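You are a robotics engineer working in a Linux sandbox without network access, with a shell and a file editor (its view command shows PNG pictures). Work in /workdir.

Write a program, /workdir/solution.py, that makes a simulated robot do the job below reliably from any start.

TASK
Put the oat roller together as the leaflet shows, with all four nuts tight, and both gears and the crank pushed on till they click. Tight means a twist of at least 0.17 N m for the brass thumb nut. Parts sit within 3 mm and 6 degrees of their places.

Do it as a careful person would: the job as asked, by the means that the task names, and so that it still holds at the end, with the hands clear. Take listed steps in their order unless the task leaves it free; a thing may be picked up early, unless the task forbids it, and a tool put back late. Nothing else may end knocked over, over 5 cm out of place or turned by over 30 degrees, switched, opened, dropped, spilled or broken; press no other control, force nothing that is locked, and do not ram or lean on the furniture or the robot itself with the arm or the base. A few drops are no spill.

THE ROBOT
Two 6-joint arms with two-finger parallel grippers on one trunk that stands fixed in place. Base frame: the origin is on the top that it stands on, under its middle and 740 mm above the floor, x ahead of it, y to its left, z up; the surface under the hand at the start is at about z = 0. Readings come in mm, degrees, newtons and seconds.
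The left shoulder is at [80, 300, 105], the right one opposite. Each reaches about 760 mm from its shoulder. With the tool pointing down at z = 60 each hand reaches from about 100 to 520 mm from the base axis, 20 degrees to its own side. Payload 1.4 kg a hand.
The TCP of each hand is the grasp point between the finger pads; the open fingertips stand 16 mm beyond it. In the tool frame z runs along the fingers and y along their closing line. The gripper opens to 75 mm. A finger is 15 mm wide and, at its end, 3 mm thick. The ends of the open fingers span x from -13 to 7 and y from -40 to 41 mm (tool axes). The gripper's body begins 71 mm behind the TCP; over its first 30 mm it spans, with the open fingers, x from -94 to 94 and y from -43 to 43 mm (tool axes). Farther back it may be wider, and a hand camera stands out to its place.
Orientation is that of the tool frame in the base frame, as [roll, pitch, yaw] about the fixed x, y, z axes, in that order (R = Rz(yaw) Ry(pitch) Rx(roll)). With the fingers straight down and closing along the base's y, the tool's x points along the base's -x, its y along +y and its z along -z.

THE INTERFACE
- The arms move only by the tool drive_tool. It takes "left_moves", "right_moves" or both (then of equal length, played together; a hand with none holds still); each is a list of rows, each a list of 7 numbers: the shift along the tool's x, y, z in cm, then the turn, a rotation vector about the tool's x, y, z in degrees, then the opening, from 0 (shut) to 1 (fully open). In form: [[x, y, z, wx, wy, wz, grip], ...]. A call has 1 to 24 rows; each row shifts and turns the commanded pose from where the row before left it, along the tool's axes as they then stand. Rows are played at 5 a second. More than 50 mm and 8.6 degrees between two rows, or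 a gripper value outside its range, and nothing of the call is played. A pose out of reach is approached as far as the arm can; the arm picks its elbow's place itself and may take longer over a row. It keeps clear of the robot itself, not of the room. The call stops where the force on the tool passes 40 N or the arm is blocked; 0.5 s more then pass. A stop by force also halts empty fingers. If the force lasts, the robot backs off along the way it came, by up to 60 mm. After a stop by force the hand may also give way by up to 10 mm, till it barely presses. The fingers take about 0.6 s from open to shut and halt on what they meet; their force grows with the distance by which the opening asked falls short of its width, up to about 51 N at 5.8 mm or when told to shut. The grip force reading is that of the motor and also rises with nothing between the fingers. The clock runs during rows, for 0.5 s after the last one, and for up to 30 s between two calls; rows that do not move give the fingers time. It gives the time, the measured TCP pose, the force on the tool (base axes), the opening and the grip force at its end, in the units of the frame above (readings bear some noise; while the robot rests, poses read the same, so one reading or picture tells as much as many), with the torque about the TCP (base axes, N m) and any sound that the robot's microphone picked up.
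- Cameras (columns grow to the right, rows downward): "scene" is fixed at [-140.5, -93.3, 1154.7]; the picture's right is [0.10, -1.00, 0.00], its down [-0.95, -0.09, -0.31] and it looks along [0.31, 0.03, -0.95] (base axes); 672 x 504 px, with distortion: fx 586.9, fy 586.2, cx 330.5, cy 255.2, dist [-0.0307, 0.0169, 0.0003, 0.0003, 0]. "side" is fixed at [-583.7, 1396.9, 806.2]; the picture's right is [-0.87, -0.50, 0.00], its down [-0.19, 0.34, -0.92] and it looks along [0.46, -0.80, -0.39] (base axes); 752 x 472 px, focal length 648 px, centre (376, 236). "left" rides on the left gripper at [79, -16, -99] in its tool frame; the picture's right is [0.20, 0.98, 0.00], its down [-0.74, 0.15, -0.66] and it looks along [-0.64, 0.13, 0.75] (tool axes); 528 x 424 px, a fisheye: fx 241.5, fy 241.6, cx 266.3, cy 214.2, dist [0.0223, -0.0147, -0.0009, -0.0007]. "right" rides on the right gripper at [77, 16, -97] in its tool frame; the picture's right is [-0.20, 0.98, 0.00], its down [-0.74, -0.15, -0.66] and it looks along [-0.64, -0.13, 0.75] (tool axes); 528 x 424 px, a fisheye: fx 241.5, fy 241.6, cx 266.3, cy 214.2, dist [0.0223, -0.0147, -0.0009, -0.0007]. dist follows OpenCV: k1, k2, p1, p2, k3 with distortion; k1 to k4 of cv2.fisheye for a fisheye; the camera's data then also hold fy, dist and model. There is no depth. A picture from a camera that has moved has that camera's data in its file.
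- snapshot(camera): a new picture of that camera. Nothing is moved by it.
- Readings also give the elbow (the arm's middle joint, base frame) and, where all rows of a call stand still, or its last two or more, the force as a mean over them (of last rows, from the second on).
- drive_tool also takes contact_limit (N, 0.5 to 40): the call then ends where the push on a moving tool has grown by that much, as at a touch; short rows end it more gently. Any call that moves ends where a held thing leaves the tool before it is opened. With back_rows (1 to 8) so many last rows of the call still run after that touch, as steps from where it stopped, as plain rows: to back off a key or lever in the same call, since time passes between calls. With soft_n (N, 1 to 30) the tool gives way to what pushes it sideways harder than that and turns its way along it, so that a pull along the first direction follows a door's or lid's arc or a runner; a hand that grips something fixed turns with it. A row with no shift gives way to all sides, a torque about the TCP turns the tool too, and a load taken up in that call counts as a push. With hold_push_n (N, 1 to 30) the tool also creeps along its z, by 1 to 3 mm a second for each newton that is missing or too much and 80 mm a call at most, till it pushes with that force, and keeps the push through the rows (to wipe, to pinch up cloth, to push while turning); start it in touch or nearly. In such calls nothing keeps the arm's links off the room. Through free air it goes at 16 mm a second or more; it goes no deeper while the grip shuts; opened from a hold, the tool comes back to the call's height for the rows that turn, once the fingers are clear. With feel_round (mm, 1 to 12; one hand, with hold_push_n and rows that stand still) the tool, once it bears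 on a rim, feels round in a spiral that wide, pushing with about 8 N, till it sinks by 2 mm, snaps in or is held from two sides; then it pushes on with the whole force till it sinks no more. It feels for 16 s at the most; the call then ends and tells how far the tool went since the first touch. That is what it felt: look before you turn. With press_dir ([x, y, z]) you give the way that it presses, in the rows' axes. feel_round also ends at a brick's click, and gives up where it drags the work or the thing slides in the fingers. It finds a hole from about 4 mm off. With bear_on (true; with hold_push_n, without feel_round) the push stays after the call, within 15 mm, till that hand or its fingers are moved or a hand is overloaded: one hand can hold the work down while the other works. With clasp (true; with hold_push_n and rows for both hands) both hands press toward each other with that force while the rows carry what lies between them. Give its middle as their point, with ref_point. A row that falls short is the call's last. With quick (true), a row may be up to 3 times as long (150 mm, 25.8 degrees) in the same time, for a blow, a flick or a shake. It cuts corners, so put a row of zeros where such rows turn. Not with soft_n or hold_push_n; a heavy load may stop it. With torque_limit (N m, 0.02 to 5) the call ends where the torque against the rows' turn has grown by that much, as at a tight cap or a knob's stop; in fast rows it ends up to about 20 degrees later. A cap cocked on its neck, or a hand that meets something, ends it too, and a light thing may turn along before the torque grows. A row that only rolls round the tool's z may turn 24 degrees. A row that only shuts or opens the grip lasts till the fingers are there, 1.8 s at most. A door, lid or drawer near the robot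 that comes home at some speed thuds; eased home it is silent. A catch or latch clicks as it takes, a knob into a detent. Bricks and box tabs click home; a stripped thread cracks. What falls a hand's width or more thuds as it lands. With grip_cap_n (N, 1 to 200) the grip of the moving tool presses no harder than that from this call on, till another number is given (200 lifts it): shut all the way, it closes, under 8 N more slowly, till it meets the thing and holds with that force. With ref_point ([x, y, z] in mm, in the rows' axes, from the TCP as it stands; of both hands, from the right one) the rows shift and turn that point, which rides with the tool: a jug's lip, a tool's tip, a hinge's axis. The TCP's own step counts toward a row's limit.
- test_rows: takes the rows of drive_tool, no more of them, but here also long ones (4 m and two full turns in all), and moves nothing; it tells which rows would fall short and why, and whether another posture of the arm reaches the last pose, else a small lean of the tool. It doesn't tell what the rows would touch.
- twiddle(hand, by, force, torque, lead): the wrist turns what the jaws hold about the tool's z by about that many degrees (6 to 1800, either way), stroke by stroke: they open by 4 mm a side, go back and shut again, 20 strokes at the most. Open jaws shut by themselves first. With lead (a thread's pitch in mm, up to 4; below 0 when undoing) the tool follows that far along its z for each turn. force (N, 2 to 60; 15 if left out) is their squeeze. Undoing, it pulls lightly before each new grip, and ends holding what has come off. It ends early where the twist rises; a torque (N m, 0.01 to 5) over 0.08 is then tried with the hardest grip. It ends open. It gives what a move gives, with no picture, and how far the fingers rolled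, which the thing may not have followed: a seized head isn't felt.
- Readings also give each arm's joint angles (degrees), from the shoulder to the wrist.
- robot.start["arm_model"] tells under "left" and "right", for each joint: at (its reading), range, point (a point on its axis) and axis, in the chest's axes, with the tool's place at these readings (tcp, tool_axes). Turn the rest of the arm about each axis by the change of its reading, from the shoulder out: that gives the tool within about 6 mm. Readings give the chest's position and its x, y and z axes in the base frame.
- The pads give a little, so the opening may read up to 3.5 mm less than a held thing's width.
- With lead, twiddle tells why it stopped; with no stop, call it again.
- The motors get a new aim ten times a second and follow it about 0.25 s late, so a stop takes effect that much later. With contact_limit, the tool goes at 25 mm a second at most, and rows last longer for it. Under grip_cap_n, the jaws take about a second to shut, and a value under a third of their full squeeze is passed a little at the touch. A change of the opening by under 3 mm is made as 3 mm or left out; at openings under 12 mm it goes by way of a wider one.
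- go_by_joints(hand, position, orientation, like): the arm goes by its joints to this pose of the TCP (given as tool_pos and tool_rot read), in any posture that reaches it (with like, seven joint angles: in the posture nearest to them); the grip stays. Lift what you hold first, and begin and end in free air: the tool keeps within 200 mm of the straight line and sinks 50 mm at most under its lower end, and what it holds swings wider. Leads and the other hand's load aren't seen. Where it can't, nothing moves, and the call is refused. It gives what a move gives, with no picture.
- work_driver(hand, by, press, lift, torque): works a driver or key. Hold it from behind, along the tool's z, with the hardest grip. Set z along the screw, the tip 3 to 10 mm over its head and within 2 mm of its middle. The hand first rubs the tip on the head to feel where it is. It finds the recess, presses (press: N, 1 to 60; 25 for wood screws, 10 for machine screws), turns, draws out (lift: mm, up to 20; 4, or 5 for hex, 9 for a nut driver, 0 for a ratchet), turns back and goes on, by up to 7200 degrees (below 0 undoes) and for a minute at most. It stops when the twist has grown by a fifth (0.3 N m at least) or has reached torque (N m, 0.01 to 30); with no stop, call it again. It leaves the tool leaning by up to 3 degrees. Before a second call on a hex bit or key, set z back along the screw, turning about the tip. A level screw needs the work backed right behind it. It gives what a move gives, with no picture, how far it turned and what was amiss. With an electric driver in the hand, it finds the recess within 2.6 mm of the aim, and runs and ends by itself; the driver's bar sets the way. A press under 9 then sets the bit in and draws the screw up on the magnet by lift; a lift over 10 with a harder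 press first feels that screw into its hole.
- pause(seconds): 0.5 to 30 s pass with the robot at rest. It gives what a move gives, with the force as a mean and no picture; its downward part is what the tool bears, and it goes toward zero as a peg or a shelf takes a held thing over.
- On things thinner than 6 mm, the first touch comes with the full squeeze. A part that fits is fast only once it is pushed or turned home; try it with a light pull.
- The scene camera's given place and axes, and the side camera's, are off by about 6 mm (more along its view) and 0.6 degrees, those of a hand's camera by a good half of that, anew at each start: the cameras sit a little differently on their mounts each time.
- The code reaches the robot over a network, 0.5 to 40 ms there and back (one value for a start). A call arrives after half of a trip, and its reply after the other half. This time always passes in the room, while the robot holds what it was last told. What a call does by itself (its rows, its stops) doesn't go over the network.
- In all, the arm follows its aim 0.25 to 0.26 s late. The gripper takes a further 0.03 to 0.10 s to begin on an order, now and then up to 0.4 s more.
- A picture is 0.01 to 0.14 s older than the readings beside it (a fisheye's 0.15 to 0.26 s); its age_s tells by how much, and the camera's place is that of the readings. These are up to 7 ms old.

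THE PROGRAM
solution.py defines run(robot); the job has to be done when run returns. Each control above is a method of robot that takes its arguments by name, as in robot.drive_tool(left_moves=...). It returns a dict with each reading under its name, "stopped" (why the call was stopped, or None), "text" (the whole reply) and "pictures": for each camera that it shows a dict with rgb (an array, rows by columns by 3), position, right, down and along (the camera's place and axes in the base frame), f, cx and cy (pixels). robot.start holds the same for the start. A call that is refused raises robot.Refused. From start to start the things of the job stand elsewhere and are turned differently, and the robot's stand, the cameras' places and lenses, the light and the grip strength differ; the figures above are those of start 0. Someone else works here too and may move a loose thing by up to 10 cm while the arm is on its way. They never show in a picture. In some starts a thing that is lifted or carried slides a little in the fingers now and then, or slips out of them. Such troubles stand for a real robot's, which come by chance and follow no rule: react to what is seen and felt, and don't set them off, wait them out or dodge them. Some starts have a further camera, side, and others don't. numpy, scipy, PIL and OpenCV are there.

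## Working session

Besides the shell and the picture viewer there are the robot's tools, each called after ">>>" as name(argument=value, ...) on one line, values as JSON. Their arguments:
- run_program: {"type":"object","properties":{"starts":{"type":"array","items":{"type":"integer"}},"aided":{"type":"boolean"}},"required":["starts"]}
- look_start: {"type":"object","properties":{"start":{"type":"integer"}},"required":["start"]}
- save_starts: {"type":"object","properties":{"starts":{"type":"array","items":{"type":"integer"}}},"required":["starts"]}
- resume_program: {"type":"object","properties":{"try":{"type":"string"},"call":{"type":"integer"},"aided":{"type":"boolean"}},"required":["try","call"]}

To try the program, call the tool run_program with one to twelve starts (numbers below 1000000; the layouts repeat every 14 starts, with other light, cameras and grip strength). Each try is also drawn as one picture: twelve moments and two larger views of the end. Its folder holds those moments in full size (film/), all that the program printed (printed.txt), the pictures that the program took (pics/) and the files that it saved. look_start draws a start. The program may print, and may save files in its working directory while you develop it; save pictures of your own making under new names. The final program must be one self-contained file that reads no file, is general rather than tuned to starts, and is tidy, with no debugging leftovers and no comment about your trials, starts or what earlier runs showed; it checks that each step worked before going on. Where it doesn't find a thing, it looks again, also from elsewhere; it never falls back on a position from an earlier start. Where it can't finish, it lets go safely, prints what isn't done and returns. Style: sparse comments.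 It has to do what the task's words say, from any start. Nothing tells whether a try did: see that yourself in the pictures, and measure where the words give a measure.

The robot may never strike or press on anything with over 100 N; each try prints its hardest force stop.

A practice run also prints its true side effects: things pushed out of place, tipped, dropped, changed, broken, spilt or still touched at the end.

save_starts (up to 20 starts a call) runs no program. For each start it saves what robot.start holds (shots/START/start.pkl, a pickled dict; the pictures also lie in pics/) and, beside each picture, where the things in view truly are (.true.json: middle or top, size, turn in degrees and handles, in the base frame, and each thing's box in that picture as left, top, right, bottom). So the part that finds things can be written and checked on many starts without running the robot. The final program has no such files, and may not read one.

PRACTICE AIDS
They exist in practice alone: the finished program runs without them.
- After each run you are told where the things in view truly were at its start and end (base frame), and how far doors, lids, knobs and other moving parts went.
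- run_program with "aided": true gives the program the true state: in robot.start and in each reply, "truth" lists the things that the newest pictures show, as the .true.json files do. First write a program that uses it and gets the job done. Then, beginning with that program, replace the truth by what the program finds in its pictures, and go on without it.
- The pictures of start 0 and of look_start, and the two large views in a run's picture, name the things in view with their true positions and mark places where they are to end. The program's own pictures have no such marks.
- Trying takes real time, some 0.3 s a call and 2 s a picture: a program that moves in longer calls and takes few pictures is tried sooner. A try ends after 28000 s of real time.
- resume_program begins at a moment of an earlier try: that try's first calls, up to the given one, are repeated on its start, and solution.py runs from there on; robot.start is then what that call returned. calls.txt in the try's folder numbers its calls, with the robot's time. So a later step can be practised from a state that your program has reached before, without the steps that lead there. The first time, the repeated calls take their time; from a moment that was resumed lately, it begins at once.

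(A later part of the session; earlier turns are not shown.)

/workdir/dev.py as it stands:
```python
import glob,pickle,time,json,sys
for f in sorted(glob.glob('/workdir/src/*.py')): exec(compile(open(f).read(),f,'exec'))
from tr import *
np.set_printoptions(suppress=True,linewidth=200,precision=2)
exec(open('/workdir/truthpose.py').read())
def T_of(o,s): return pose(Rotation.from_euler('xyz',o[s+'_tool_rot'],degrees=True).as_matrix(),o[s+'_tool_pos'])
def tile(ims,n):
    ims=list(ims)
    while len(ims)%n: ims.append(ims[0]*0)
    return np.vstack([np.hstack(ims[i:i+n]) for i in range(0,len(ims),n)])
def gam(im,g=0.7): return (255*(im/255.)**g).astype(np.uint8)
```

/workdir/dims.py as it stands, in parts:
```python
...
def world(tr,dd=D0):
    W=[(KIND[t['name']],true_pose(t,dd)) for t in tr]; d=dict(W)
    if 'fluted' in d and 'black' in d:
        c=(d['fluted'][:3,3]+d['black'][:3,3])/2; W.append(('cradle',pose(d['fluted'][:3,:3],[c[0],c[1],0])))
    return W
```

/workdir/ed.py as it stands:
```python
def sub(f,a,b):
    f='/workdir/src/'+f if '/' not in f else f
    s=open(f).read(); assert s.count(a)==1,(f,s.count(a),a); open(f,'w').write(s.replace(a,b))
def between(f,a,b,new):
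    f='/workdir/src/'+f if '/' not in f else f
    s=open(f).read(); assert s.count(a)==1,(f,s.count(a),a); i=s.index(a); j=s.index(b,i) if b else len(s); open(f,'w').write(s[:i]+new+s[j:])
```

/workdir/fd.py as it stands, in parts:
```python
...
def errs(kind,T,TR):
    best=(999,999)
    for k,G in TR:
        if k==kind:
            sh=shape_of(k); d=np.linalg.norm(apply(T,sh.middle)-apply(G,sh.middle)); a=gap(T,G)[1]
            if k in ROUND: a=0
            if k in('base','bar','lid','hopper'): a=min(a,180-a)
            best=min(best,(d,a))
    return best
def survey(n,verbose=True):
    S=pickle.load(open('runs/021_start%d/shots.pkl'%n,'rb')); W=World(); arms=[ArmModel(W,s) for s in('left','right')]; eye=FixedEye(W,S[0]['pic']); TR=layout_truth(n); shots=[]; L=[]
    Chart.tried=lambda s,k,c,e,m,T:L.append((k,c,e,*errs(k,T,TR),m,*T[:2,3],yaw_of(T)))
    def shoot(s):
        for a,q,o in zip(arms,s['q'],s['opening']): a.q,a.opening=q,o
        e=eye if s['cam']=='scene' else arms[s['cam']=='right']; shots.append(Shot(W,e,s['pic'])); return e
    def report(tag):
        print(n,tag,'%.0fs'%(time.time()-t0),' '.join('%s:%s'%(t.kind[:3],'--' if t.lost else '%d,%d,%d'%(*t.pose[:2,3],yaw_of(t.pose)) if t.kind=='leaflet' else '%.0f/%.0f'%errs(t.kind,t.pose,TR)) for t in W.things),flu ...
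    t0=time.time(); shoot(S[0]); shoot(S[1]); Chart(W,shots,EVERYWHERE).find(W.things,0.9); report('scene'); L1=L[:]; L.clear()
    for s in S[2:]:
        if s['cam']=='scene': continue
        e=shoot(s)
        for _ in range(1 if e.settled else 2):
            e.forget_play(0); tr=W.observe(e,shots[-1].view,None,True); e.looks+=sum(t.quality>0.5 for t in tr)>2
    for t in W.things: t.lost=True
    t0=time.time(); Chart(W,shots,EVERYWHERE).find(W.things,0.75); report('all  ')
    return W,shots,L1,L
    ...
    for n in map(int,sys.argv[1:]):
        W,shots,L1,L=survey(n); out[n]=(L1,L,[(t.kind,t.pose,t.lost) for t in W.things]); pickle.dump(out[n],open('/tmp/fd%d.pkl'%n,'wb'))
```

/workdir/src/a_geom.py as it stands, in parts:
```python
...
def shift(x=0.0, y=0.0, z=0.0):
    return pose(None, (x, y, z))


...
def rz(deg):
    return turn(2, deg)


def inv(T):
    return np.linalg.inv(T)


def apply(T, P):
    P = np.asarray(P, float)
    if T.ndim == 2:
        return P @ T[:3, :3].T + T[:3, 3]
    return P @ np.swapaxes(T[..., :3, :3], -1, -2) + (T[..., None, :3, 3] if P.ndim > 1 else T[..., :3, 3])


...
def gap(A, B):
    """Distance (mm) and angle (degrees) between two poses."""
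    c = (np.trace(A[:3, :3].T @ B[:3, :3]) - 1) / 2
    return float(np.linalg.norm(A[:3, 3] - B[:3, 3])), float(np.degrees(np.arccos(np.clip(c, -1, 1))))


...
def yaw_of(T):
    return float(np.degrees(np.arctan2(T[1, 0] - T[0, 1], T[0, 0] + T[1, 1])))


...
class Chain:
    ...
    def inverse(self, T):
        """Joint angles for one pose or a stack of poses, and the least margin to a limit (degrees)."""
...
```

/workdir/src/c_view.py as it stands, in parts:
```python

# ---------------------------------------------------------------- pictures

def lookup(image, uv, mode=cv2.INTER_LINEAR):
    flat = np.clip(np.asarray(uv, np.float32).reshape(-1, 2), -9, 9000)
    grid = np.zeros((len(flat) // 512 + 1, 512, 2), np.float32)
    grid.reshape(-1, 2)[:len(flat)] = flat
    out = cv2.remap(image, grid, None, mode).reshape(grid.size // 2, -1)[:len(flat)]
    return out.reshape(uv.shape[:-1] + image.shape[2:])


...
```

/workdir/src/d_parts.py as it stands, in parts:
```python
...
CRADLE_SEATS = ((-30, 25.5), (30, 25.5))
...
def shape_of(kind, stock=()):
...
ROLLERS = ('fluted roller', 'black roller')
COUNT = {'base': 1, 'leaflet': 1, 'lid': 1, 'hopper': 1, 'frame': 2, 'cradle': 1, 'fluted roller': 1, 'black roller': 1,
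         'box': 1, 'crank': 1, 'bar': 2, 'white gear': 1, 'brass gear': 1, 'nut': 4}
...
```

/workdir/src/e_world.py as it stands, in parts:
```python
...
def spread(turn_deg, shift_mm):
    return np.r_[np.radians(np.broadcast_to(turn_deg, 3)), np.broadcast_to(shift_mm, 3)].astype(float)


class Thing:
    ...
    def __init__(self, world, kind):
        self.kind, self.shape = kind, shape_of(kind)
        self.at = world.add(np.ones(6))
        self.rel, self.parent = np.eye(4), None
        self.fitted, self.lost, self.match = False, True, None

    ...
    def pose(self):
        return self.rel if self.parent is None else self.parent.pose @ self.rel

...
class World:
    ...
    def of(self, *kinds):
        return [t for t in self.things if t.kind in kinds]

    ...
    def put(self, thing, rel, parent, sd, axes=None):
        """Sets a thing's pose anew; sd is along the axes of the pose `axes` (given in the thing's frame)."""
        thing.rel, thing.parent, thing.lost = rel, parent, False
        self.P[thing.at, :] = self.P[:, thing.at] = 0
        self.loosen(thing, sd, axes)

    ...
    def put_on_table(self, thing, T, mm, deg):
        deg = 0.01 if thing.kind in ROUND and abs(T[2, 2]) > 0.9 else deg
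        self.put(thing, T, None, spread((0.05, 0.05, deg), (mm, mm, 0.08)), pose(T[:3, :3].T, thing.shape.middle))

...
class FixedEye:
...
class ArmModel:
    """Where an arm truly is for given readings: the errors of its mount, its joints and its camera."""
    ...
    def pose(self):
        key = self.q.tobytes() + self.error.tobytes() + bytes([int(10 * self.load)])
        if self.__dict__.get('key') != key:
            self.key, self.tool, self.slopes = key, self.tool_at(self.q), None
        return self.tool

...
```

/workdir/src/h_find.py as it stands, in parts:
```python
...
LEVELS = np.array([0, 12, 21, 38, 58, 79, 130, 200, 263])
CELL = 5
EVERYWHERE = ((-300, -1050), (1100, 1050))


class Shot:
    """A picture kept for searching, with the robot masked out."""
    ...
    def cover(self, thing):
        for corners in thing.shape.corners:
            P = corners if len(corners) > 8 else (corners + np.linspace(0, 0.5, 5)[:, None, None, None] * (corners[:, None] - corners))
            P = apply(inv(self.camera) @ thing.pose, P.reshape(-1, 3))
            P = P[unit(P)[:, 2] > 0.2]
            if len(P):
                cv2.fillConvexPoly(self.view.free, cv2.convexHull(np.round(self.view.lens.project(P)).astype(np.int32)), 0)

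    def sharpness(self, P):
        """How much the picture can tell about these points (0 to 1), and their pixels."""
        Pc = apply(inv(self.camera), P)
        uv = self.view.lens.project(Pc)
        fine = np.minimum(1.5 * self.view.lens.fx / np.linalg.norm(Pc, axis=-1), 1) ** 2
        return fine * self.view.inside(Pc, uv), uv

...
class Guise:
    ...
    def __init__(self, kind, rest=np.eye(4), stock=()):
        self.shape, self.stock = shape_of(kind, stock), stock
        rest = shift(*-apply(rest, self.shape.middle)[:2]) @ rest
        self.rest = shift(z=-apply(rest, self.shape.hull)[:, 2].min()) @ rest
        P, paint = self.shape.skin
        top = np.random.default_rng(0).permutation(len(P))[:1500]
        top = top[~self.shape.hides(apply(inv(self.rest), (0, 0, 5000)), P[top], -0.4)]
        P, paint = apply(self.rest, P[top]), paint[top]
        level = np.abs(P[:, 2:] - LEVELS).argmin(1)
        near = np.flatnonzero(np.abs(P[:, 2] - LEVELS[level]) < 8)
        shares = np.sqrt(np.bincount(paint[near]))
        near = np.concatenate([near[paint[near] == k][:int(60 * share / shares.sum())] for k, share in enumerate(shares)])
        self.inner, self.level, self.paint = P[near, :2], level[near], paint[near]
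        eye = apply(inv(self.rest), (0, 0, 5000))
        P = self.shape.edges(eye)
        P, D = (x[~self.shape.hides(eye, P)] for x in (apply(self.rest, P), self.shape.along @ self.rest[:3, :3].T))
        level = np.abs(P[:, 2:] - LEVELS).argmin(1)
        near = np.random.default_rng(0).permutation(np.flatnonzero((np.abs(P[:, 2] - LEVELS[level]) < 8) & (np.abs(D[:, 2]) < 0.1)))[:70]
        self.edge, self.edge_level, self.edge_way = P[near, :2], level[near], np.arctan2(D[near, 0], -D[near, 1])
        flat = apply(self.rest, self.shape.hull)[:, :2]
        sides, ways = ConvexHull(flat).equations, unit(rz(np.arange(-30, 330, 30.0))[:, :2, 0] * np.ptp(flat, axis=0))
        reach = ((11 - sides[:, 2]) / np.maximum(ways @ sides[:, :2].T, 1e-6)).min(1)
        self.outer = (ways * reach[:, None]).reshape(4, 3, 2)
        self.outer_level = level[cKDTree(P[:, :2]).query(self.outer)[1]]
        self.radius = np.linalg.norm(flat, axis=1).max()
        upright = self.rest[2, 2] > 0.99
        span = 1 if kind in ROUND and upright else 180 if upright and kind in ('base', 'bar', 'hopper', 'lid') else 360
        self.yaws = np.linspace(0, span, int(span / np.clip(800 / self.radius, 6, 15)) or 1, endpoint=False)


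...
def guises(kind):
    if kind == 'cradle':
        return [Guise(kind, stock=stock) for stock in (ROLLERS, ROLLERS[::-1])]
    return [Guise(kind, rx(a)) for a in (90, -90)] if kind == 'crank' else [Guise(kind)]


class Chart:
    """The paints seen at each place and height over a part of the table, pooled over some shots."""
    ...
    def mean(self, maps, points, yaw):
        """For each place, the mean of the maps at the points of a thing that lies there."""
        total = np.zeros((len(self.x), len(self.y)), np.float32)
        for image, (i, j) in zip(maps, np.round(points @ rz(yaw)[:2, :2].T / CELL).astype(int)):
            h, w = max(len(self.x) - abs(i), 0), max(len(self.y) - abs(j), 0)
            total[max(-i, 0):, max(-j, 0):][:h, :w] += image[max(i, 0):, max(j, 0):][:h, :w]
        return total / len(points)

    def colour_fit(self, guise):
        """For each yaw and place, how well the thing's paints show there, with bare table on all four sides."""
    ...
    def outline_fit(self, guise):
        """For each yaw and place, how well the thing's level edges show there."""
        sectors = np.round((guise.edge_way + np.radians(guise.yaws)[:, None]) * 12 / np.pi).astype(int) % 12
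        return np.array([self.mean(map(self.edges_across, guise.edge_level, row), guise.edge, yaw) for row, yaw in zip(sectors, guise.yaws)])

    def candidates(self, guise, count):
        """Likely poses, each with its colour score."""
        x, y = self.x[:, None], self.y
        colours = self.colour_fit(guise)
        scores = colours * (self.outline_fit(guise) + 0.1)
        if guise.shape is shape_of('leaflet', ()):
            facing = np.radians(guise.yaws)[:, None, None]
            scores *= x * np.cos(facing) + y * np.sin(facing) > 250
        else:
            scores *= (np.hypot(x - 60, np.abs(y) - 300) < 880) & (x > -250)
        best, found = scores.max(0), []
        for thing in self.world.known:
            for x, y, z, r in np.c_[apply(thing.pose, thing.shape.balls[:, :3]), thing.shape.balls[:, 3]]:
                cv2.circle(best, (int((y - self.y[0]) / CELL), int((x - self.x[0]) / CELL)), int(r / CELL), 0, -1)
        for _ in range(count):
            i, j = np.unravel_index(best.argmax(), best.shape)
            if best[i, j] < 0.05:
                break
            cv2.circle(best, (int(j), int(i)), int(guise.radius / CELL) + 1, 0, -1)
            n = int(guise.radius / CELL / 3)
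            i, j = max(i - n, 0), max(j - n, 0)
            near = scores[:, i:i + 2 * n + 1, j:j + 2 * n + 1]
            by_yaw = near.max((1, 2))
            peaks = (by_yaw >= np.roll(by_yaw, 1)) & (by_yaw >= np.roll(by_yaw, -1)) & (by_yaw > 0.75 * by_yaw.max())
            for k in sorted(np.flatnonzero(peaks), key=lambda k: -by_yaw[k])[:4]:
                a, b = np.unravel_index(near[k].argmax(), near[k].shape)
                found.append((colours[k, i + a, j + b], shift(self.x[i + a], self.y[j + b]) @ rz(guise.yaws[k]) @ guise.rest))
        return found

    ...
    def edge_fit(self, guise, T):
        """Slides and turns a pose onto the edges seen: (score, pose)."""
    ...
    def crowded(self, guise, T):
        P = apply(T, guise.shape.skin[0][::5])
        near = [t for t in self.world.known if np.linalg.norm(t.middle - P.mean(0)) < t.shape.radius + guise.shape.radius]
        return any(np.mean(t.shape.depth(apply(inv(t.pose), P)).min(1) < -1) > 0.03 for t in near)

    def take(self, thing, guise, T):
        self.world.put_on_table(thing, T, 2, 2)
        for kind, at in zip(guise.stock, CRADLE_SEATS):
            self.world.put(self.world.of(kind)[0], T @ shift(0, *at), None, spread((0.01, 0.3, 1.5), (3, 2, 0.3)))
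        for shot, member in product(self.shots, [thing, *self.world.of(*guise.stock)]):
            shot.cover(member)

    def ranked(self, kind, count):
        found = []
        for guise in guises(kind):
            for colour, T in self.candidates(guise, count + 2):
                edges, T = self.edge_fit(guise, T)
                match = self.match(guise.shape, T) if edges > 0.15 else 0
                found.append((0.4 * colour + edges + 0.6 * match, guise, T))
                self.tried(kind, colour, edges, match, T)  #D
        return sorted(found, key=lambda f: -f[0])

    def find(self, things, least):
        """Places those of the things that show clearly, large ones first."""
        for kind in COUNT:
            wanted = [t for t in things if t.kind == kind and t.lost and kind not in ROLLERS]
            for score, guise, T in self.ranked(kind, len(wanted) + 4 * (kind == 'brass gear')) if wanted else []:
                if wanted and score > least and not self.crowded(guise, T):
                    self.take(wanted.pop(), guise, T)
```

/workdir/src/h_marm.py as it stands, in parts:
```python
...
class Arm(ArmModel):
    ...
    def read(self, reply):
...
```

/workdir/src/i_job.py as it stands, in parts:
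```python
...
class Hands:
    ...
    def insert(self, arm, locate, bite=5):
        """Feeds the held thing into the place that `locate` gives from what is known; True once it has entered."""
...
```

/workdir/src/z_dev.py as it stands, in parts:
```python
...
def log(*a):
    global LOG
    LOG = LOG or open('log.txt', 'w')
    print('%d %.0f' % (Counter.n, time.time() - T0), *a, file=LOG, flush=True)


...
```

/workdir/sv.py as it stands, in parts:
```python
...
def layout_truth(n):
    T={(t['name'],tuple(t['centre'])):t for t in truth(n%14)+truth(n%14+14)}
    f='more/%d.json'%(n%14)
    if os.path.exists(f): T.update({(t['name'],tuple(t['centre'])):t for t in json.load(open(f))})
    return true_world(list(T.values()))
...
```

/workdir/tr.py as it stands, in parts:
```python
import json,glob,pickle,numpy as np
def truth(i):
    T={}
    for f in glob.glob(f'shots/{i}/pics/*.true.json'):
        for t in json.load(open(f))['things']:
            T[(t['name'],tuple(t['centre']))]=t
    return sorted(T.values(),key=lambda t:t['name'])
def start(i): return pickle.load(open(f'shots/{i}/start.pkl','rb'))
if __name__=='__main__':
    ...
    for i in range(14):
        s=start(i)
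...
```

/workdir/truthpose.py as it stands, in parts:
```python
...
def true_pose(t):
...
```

View /tmp/v.png

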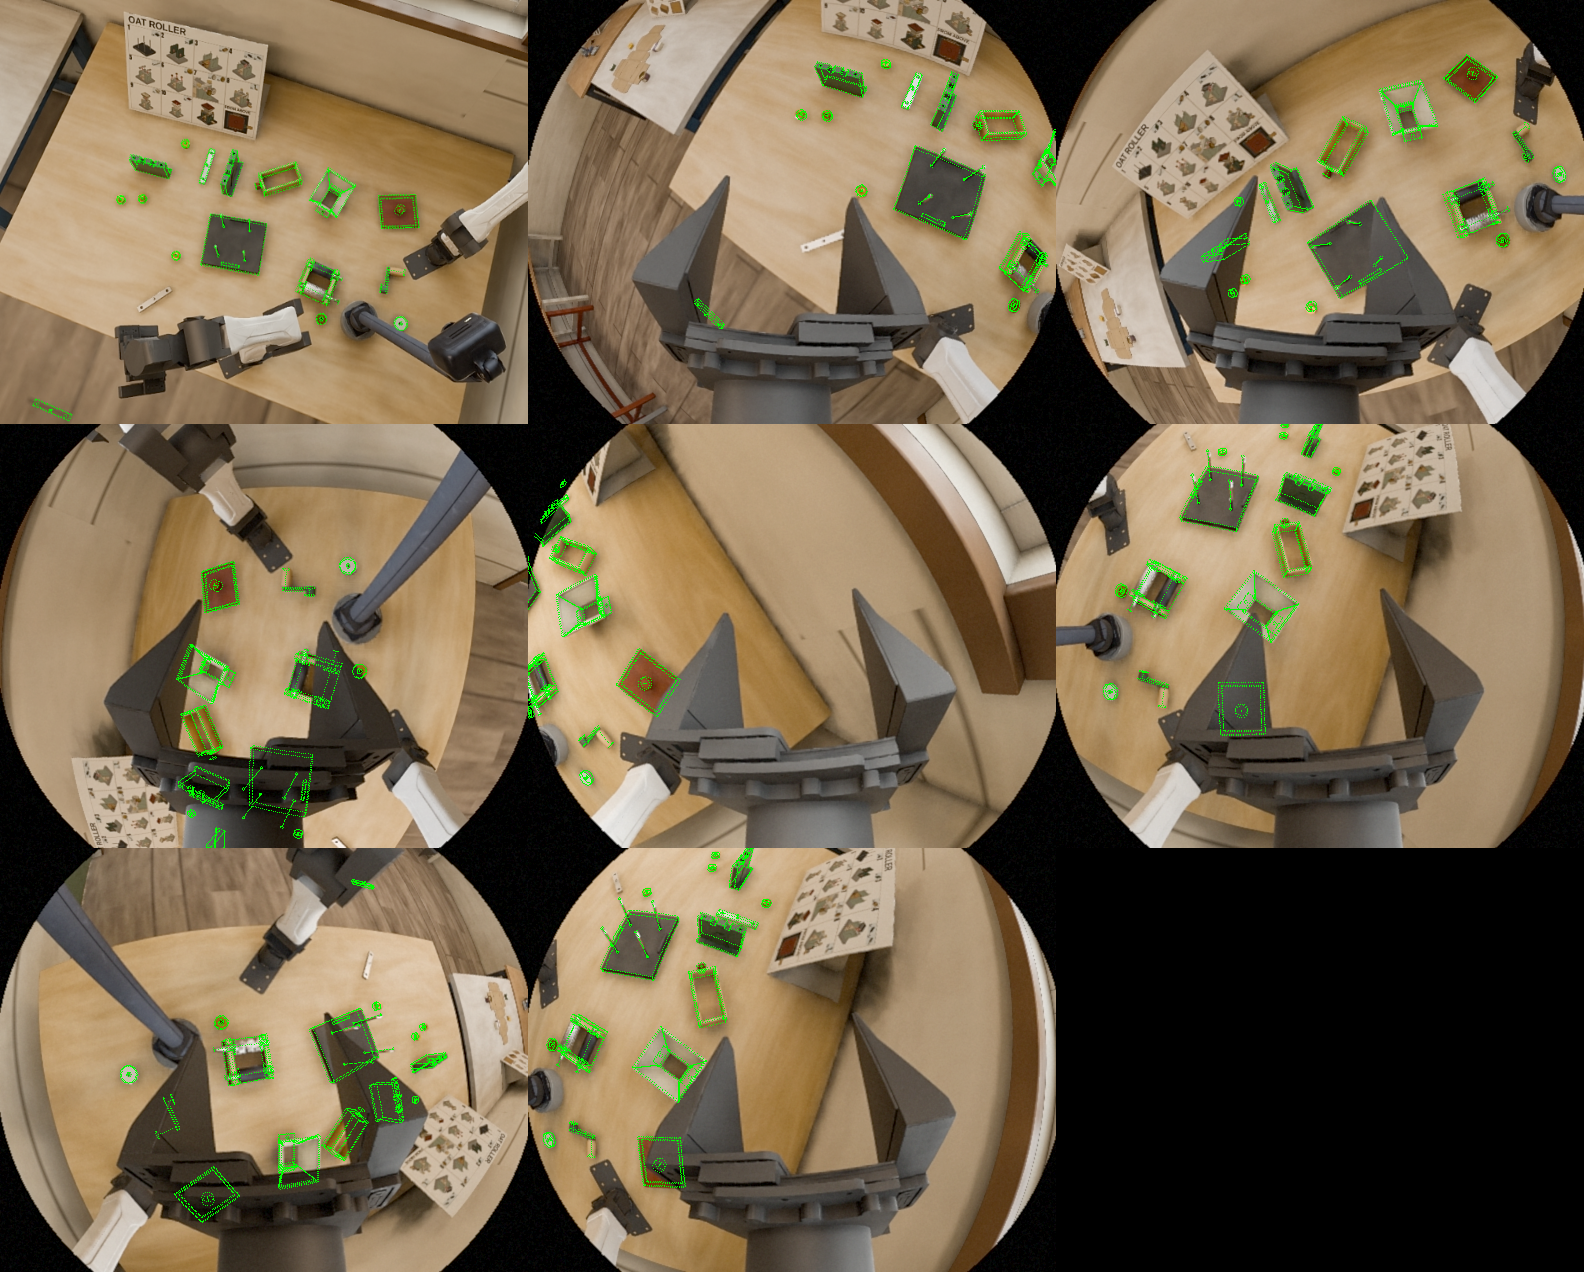

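```bash
cd /workdir && cat > /tmp/dbg2.py <<'E'
exec(open('fd.py').read().split("if __name__")[0])
W,shots,L1,L=survey(29); TR=layout_truth(29)
for t in W.of('bar'): t.lost=True
C=Chart(W,shots,EVERYWHERE); g=guises('bar')[0]; col=C.colour_fit(g); ed=C.outline_fit(g)
for k,T in TR:
    if k=='bar':
        i,j=int((T[0,3]-C.x[0])/5),int((T[1,3]-C.y[0])/5); s=(slice(None),slice(i-6,i+7),slice(j-6,j+7)); sc=(col*(ed+.1))[s]; a=np.unravel_index(sc.argmax(),sc.shape)
        print(T[:3,3],yaw_of(T),a,g.yaws[a[0]],col[s][a],ed[s][a],col[s].max(),ed[s].max(),[round(float(x.sharpness(T[:3,3][None])[0][0]),2) for x in shots])
im=np.hstack([np.clip(x,0,1) for x in (col.max(0),ed.max(0)*2,(col*(ed+.1)).max(0)*3)]); cv2.imwrite('/tmp/v.png',np.uint8(255*im))
print([(round(float(c),2),np.round(T[:2,3])) for c,T in C.candidates(g,6)])
E
export OMP_NUM_THREADS=1; python3 /tmp/dbg2.py | tail -3
```

```text
[589. 205.   0.] 48.00000000000001 (np.int64(3), np.int64(3), np.int64(5)) 45.0 0.66036 0.3933977 0.6639254 0.3933977 [0.0, 0.37, 0.33, 0.33, 0.0, 0.0, 0.25, 0.0, 0.3]
[304. 498.   0.] 7.0 (np.int64(1), np.int64(3), np.int64(5)) 15.0 0.508958 0.2937831 0.508958 0.33566678 [0.41, 0.41, 0.46, 0.0, 0.0, 0.0, 0.18, 0.21, 0.19]
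[(0.66, array([570., 200.])), (0.5, array([145., 845.])), (0.41, array([ 425., -470.])), (0.41, array([385.,  20.])), (0.47, array([145., 785.])), (0.51, array([285., 490.]))]
```

View /tmp/v.png

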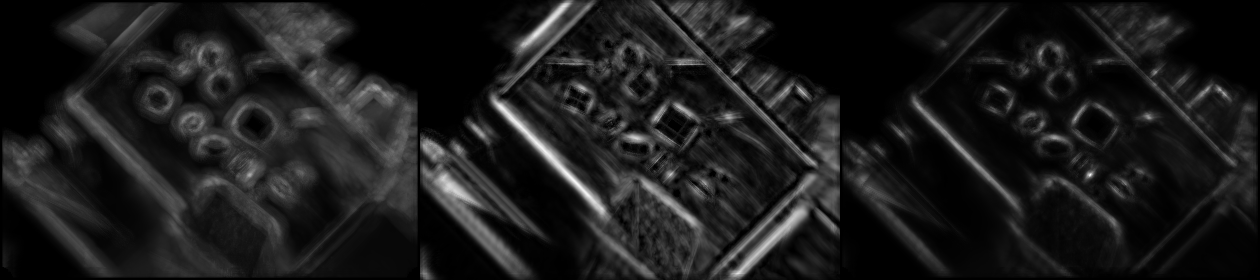

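```bash
cd /workdir && cat > /tmp/p.py <<'E'
import sys; sys.path.insert(0,'/workdir')
from ed import *
sub('h_find.py',"np.clip(800 / self.radius, 6, 15)","np.clip(520 / self.radius, 5, 15)")
sub('h_find.py','''    def candidates(self, guise, count):
        """Likely poses, each with its colour score."""''','''    def candidates(self, guise, count, hints):
        """Likely poses, the hinted ones among them, each with its colour score."""''')
sub('h_find.py',"""        best, found = scores.max(0), []
""","""        best, found = scores.max(0), []
        for T in hints:
            flat = T @ inv(guise.rest)
            i, j = np.abs(self.x - flat[0, 3]).argmin(), np.abs(self.y - flat[1, 3]).argmin()
            if flat[2, 2] > 0.99:
                found.append((colours[:, max(i - 1, 0):i + 2, max(j - 1, 0):j + 2].max(), T))
""")
between('h_find.py','''    def take(self''',None,'''    def take(self, thing, guise, T):
        self.world.put_on_table(thing, T, 2, 2)
        for kind, at in zip(guise.stock, CRADLE_SEATS):
            self.world.put(self.world.of(kind)[0], T @ shift(0, *at), None, spread((0.01, 0.3, 1.5), (3, 2, 0.3)))
        for shot, member in product(self.shots, [thing, *self.world.of(*guise.stock)]):
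            shot.cover(member)

    def lead(self, first, second):
        """By how much one (guise, pose) shows better than another, judged by the edges that they do not share."""
        points = [apply(T, guise.shape.edges(apply(inv(T), T[:3, 3] + (0, 0, 900)))) for guise, T in (first, second)]
        a, b = (self.match(guise.shape, T, cKDTree(others).query(own)[0] > 2.5)
                for (guise, T), own, others in zip((first, second), points, points[::-1]))
        return a - b

    def best_twin(self, kind, guise, T):
        """Of a pose and its look-alikes, the one that shows best, and its lead over the next."""
        about = T @ inv(guise.rest) @ shift(-7 * (kind == 'frame'))
        turned = about @ rz(180) @ inv(about) @ T
        twins = [(guise, T), (guise, turned)]
        if kind != 'base':
            twins[1] = guise, self.edge_fit(guise, turned)[1]
        leads = self.lead(*twins)
        guise, T = twins[int(leads < 0)]
        if guise.stock:
            guise = max(guises(kind), key=lambda g: self.stock_fit(g, T))
        return guise, T, abs(leads)

    def stock_fit(self, guise, T):
        """How much brighter the fluted roller's place is than the black one's."""
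        light = {kind: np.zeros(2) for kind in ROLLERS}
        for shot, (kind, at) in product(self.shots, zip(guise.stock, CRADLE_SEATS)):
            weight, uv = shot.sharpness(apply(T @ shift(0, *at), [(x, 0, 8) for x in range(-20, 21, 4)]))
            light[kind] += weight @ np.log(lookup(shot.view.soft, uv).mean(1) + 6), weight.sum() + 1e-6
        return np.divide(*light['fluted roller']) - np.divide(*light['black roller'])

    def ranked(self, kind, count, hints):
        found = []
        for guise in guises(kind):
            for colour, T in self.candidates(guise, count, hints):
                edges, T = self.edge_fit(guise, T)
                match = self.match(guise.shape, T) if edges > 0.12 else 0
                if match > 0.5:
                    found.append((0.4 * colour + edges + 0.6 * match, guise, T))
                self.tried(kind, colour, edges, match, T)  #D
        return sorted(found, key=lambda f: -f[0])

    def find(self, things, least):
        """Places those of the lost things that show clearly, large ones first."""
        for kind in COUNT:
            wanted = [t for t in things if t.kind == kind and t.lost and kind not in ROLLERS]
            hints = [t.pose for t in wanted if t.pose[:2, 3].any()]
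            for score, guise, T in self.ranked(kind, len(wanted) + 4 + 4 * (kind == 'brass gear'), hints) if wanted else []:
                if wanted and score > least and not self.crowded(guise, T):
                    thing = wanted.pop()
                    if kind in TWO_WAYS:
                        guise, T, thing.sure = self.best_twin(kind, guise, T)
                    self.take(thing, guise, T)
''')
sub('h_find.py',"CELL = 5\n","CELL = 5\nTWO_WAYS = ('base', 'frame', 'cradle', 'box')\n")
sub('e_world.py',"self.fitted, self.lost, self.match = False, True, None","self.fitted, self.lost, self.match, self.sure = False, True, None, 1.0")
sub('/workdir/fd.py',"find(W.things,0.75)","find(W.things,0.66)")
sub('/workdir/fd.py',"""for t in W.things),flush=True)""","""for t in W.things),'SURE',*['%s %.2f'%(t.kind[:3],t.sure) for t in W.of(*TWO_WAYS)],flush=True)""")
sub('/workdir/fd.py',"if k in('base','bar'","if k in('bar'")
E
python3 /tmp/p.py; export OMP_NUM_THREADS=1 OPENBLAS_NUM_THREADS=1 && (python3 fd.py 28 29 30 33 34 35 > /tmp/a.txt 2>&1 & python3 fd.py 36 37 38 39 40 41 > /tmp/b.txt 2>&1; wait); cat /tmp/a.txt /tmp/b.txt | sed -E 's/ (lid|hop|fra|cra|flu|bla|box|bar|whi|bra|nut|bas):[0-2]?[0-9]\/[0-5]\b//g'
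```

```text
28 scene 12s lea:534,154,0 nut:111/0 SURE bas 0.36 fra 0.62 fra 0.56 cra 0.58 box 0.23
28 all   14s lea:535,154,0 nut:111/0 nut:111/0 SURE bas 0.31 fra 0.65 fra 0.68 cra 0.53 box 0.43
29 scene 9s lea:721,191,-40 bar:-- whi:-- nut:-- SURE bas 0.45 fra 0.47 fra 0.39 cra 0.18 box 0.14
29 all   16s lea:723,192,-40 SURE bas 0.31 fra 0.21 fra 0.52 cra 0.38 box 0.44
30 scene 10s lea:571,-73,-4 hop:-- cra:-- flu:-- bla:-- bar:-- nut:176/0 SURE bas 0.17 fra 0.56 fra 0.54 cra 1.00 box 0.69
30 all   15s lea:572,-73,-4 SURE bas 0.13 fra 0.52 fra 0.51 cra 0.47 box 0.54
33 scene 9s lea:618,209,1 cra:-- flu:-- bla:-- bar:-- nut:158/0 SURE bas 0.44 fra 0.51 fra 0.68 cra 1.00 box 0.61
33 all   14s lea:618,210,1 fra:26/179 nut:159/0 nut:159/0 SURE bas 0.42 fra 0.08 fra 0.63 cra 0.32 box 0.56
34 scene 8s lea:438,112,49 cra:-- flu:-- bla:-- bar:-- nut:151/0 SURE bas 0.25 fra 0.65 fra 0.62 cra 1.00 box 0.30
34 all   14s lea:438,111,49 nut:152/0 nut:152/0 SURE bas 0.33 fra 0.16 fra 0.65 cra 0.46 box 0.58
35 scene 9s lea:456,207,44 bar:-- nut:227/0 SURE bas 0.25 fra 0.52 fra 0.33 cra 0.43 box 0.14
35 all   15s lea:458,207,44 fra:12/180 SURE bas 0.11 fra 0.26 fra 0.60 cra 0.46 box 0.41
36 scene 10s bas:-- lea:446,59,45 cra:-- flu:-- bla:-- nut:50/0 SURE bas 1.00 fra 0.72 fra 0.49 cra 1.00 box 0.41
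36 all   14s lea:449,59,45 nut:51/0 nut:51/0 SURE bas 0.38 fra 0.70 fra 0.70 cra 0.48 box 0.63
37 scene 8s lea:384,227,44 cra:-- flu:-- bla:-- nut:148/0 SURE bas 0.30 fra 0.49 fra 0.74 cra 1.00 box 0.36
37 all   14s lea:387,229,43 fra:20/179 nut:149/0 nut:150/0 SURE bas 0.26 fra 0.21 fra 0.54 cra 0.40 box 0.50
38 scene 10s lea:499,127,49 cra:-- flu:-- bla:-- bar:-- nut:128/0 SURE bas 0.32 fra 0.61 fra 0.32 cra 1.00 box 0.46
38 all   15s lea:502,127,49 SURE bas 0.33 fra 0.59 fra 0.63 cra 0.31 box 0.52
39 scene 7s lea:470,22,43 cra:-- flu:-- bla:-- nut:133/0 SURE bas 0.49 fra 0.49 fra 0.29 cra 1.00 box 0.42
39 all   13s lea:471,21,43 SURE bas 0.49 fra 0.23 fra 0.52 cra 0.35 box 0.51
40 scene 8s lea:412,145,45 cra:-- flu:-- bla:-- nut:187/0 SURE bas 0.36 fra 0.59 fra 0.35 cra 1.00 box 0.37
40 all   14s lea:421,145,45 fra:10/178 nut:186/0 nut:186/0 SURE bas 0.34 fra 0.12 fra 0.57 cra 0.39 box 0.42
41 scene 10s lea:408,238,47 cra:-- flu:-- bla:-- bar:-- SURE bas 0.49 fra 0.38 fra 0.65 cra 1.00 box 0.27
41 all   14s lea:410,239,46 fra:17/180 nut:174/0 SURE bas 0.29 fra 0.20 fra 0.70 cra 0.50 box 0.45
```

```bash
cd /workdir && cat > /tmp/p.py <<'E'
import sys; sys.path.insert(0,'/workdir')
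from ed import *
sub('h_find.py',"P)).min(1) < -1) > 0.03 for t in near)","P)).min(1) < 0.5) > 0.12 for t in near)")
E
python3 /tmp/p.py; export OMP_NUM_THREADS=1 OPENBLAS_NUM_THREADS=1 && (python3 fd.py 28 29 30 33 34 35 > /tmp/a.txt 2>&1 & python3 fd.py 36 37 38 39 40 41 > /tmp/b.txt 2>&1; wait); cat /tmp/a.txt /tmp/b.txt | grep all | sed -E 's/ (lid|hop|fra|cra|flu|bla|box|bar|whi|bra|nut|bas):[0-2]?[0-9]\/[0-5]\b//g'
cat > /tmp/lay.py <<'E'
exec(open('fd.py').read().split("if __name__")[0])
Chart.tried=lambda *a:None
out={}
for i in range(14):
    TR=layout_truth(i); n=28+i
    if os.path.exists('/tmp/fd%d.pkl'%n): D=[(k,T) for k,T,l in pickle.load(open('/tmp/fd%d.pkl'%n,'rb'))[2] if not l]
    else:
        st=start(i); W=World(); arms=[ArmModel(W,s) for s in('left','right')]
        for a in arms: a.q=a.chain.inverse(T_of(st,a.side))[0]
        e=FixedEye(W,st['pictures']['scene']); Chart(W,[Shot(W,e,st['pictures']['scene'])],EVERYWHERE).find(W.things,0.8); D=[(t.kind,t.pose) for t in W.known]
    A,B=[],[]
    for k,T in TR:
        c=[G for kk,G in D if kk==k and gap(G,T)[0]<35]
        if c and k!='crank': A.append(c[0][:2,3]); B.append(T[:2,3])
    M=np.linalg.lstsq(np.c_[A,np.ones(len(A))],np.array(B),rcond=None)[0]
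    for k,G in D:
        G=G.copy(); G[:2,3]=np.r_[G[:2,3],1]@M
        if k=='leaflet' or (k=='nut' and min(gap(G,T)[0] for kk,T in TR if kk=='nut')>20): TR.append((k,G))
    out[i]=TR; print(i,len(TR),{k:COUNT[k]-sum(kk==k for kk,_ in TR) for k in COUNT if COUNT[k]!=sum(kk==k for kk,_ in TR)})
pickle.dump(out,open('layouts.pkl','wb'))
E
python3 /tmp/lay.py
```

```text
28 all   19s lea:535,154,0 nut:111/0 SURE bas 0.31 fra 0.65 fra 0.68 cra 0.53 box 0.43
29 all   18s lea:723,192,-40 nut:53/0 SURE bas 0.31 fra 0.54 fra 0.52 cra 0.37 box 0.42
30 all   14s lea:572,-73,-4 nut:173/0 SURE bas 0.13 fra 0.52 fra 0.51 cra 0.47 box 0.54
33 all   16s lea:618,210,1 nut:159/0 SURE bas 0.42 fra 0.66 fra 0.63 cra 0.18 box 0.60
34 all   15s lea:438,111,49 nut:152/0 SURE bas 0.33 fra 0.63 fra 0.65 cra 0.43 box 0.56
35 all   24s lea:458,207,44 nut:230/0 SURE bas 0.11 fra 0.64 fra 0.60 cra 0.45 box 0.45
36 all   19s lea:449,59,45 nut:51/0 SURE bas 0.38 fra 0.70 fra 0.70 cra 0.48 box 0.63
37 all   19s lea:387,229,43 nut:149/0 SURE bas 0.26 fra 0.61 fra 0.54 cra 0.40 box 0.48
38 all   15s lea:502,127,49 nut:130/0 SURE bas 0.33 fra 0.59 fra 0.63 cra 0.31 box 0.52
39 all   15s lea:471,21,43 nut:131/0 SURE bas 0.49 fra 0.64 fra 0.52 cra 0.38 box 0.58
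40 all   15s lea:421,145,45 nut:186/0 SURE bas 0.34 fra 0.63 fra 0.57 cra 0.39 box 0.45
41 all   14s lea:410,239,46 nut:174/0 SURE bas 0.29 fra 0.52 fra 0.71 cra 0.49 box 0.45
0 19 {}
1 19 {}
2 19 {}
3 18 {'nut': 1}
4 19 {}
5 19 {}
6 19 {}
7 19 {}
8 19 {}
9 19 {}
10 19 {}
11 19 {}
12 19 {}
13 19 {}
```

```bash
cd /workdir
cat > plot.py <<'E'
COL={'base':(60,60,60),'frame':(0,140,0),'bar':(150,150,150),'nut':(0,170,220),'brass gear':(0,120,200),'white gear':(220,180,180),'crank':(0,200,100),'hopper':(200,160,120),'lid':(0,0,200),'box':(60,140,200),'cradle':(40,90,140),'leaflet':(200,200,200),'fluted roller':(120,120,120),'black roller':(0,0,0)}
S=0.3
def px(p): return (int(210-p[1]*S+20),int(290-p[0]*S-50))
def draw_layout(L,title='',extra=()):
    im=np.full((300,460,3),255,np.uint8)
    for y in(-300,300):
        cv2.circle(im,px((60,y)),int(52*S),(0,0,0),1)
        for r in(330,470,665): cv2.circle(im,px((60,y)),int(r*S),(235,225,215),1)
    cv2.circle(im,px((0,0)),int(48*S),(0,0,0),1)
    for k,T in L:
        for c in shape_of(k).corners: cv2.fillConvexPoly(im,cv2.convexHull(np.array([px(p) for p in apply(T,c)])),COL[k])
        if k in('base','cradle'): cv2.arrowedLine(im,px(T[:3,3]),px(apply(T,(130,0,0))),(0,0,255),1)
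    for T in extra:
        cv2.polylines(im,[np.array([px(p) for p in apply(T,[(-85,-72,0),(85,-72,0),(85,72,0),(-85,72,0)])])],True,(255,0,0),1); cv2.arrowedLine(im,px(T[:3,3]),px(apply(T,(130,0,0))),(255,0,0),1)
    cv2.putText(im,title,(5,20),0,0.6,(0,0,0),1); im[-1]=0; im[:,-1]=0
    return im
E
cat > /tmp/pl.py <<'E'
exec(open('dev.py').read()); exec(open('plot.py').read())
L=pickle.load(open('layouts.pkl','rb')); cv2.imwrite('/tmp/v.png',tile([draw_layout(L[i],str(i)) for i in range(14)],4))
E
python3 /tmp/pl.py
```

```text
(no output)
```

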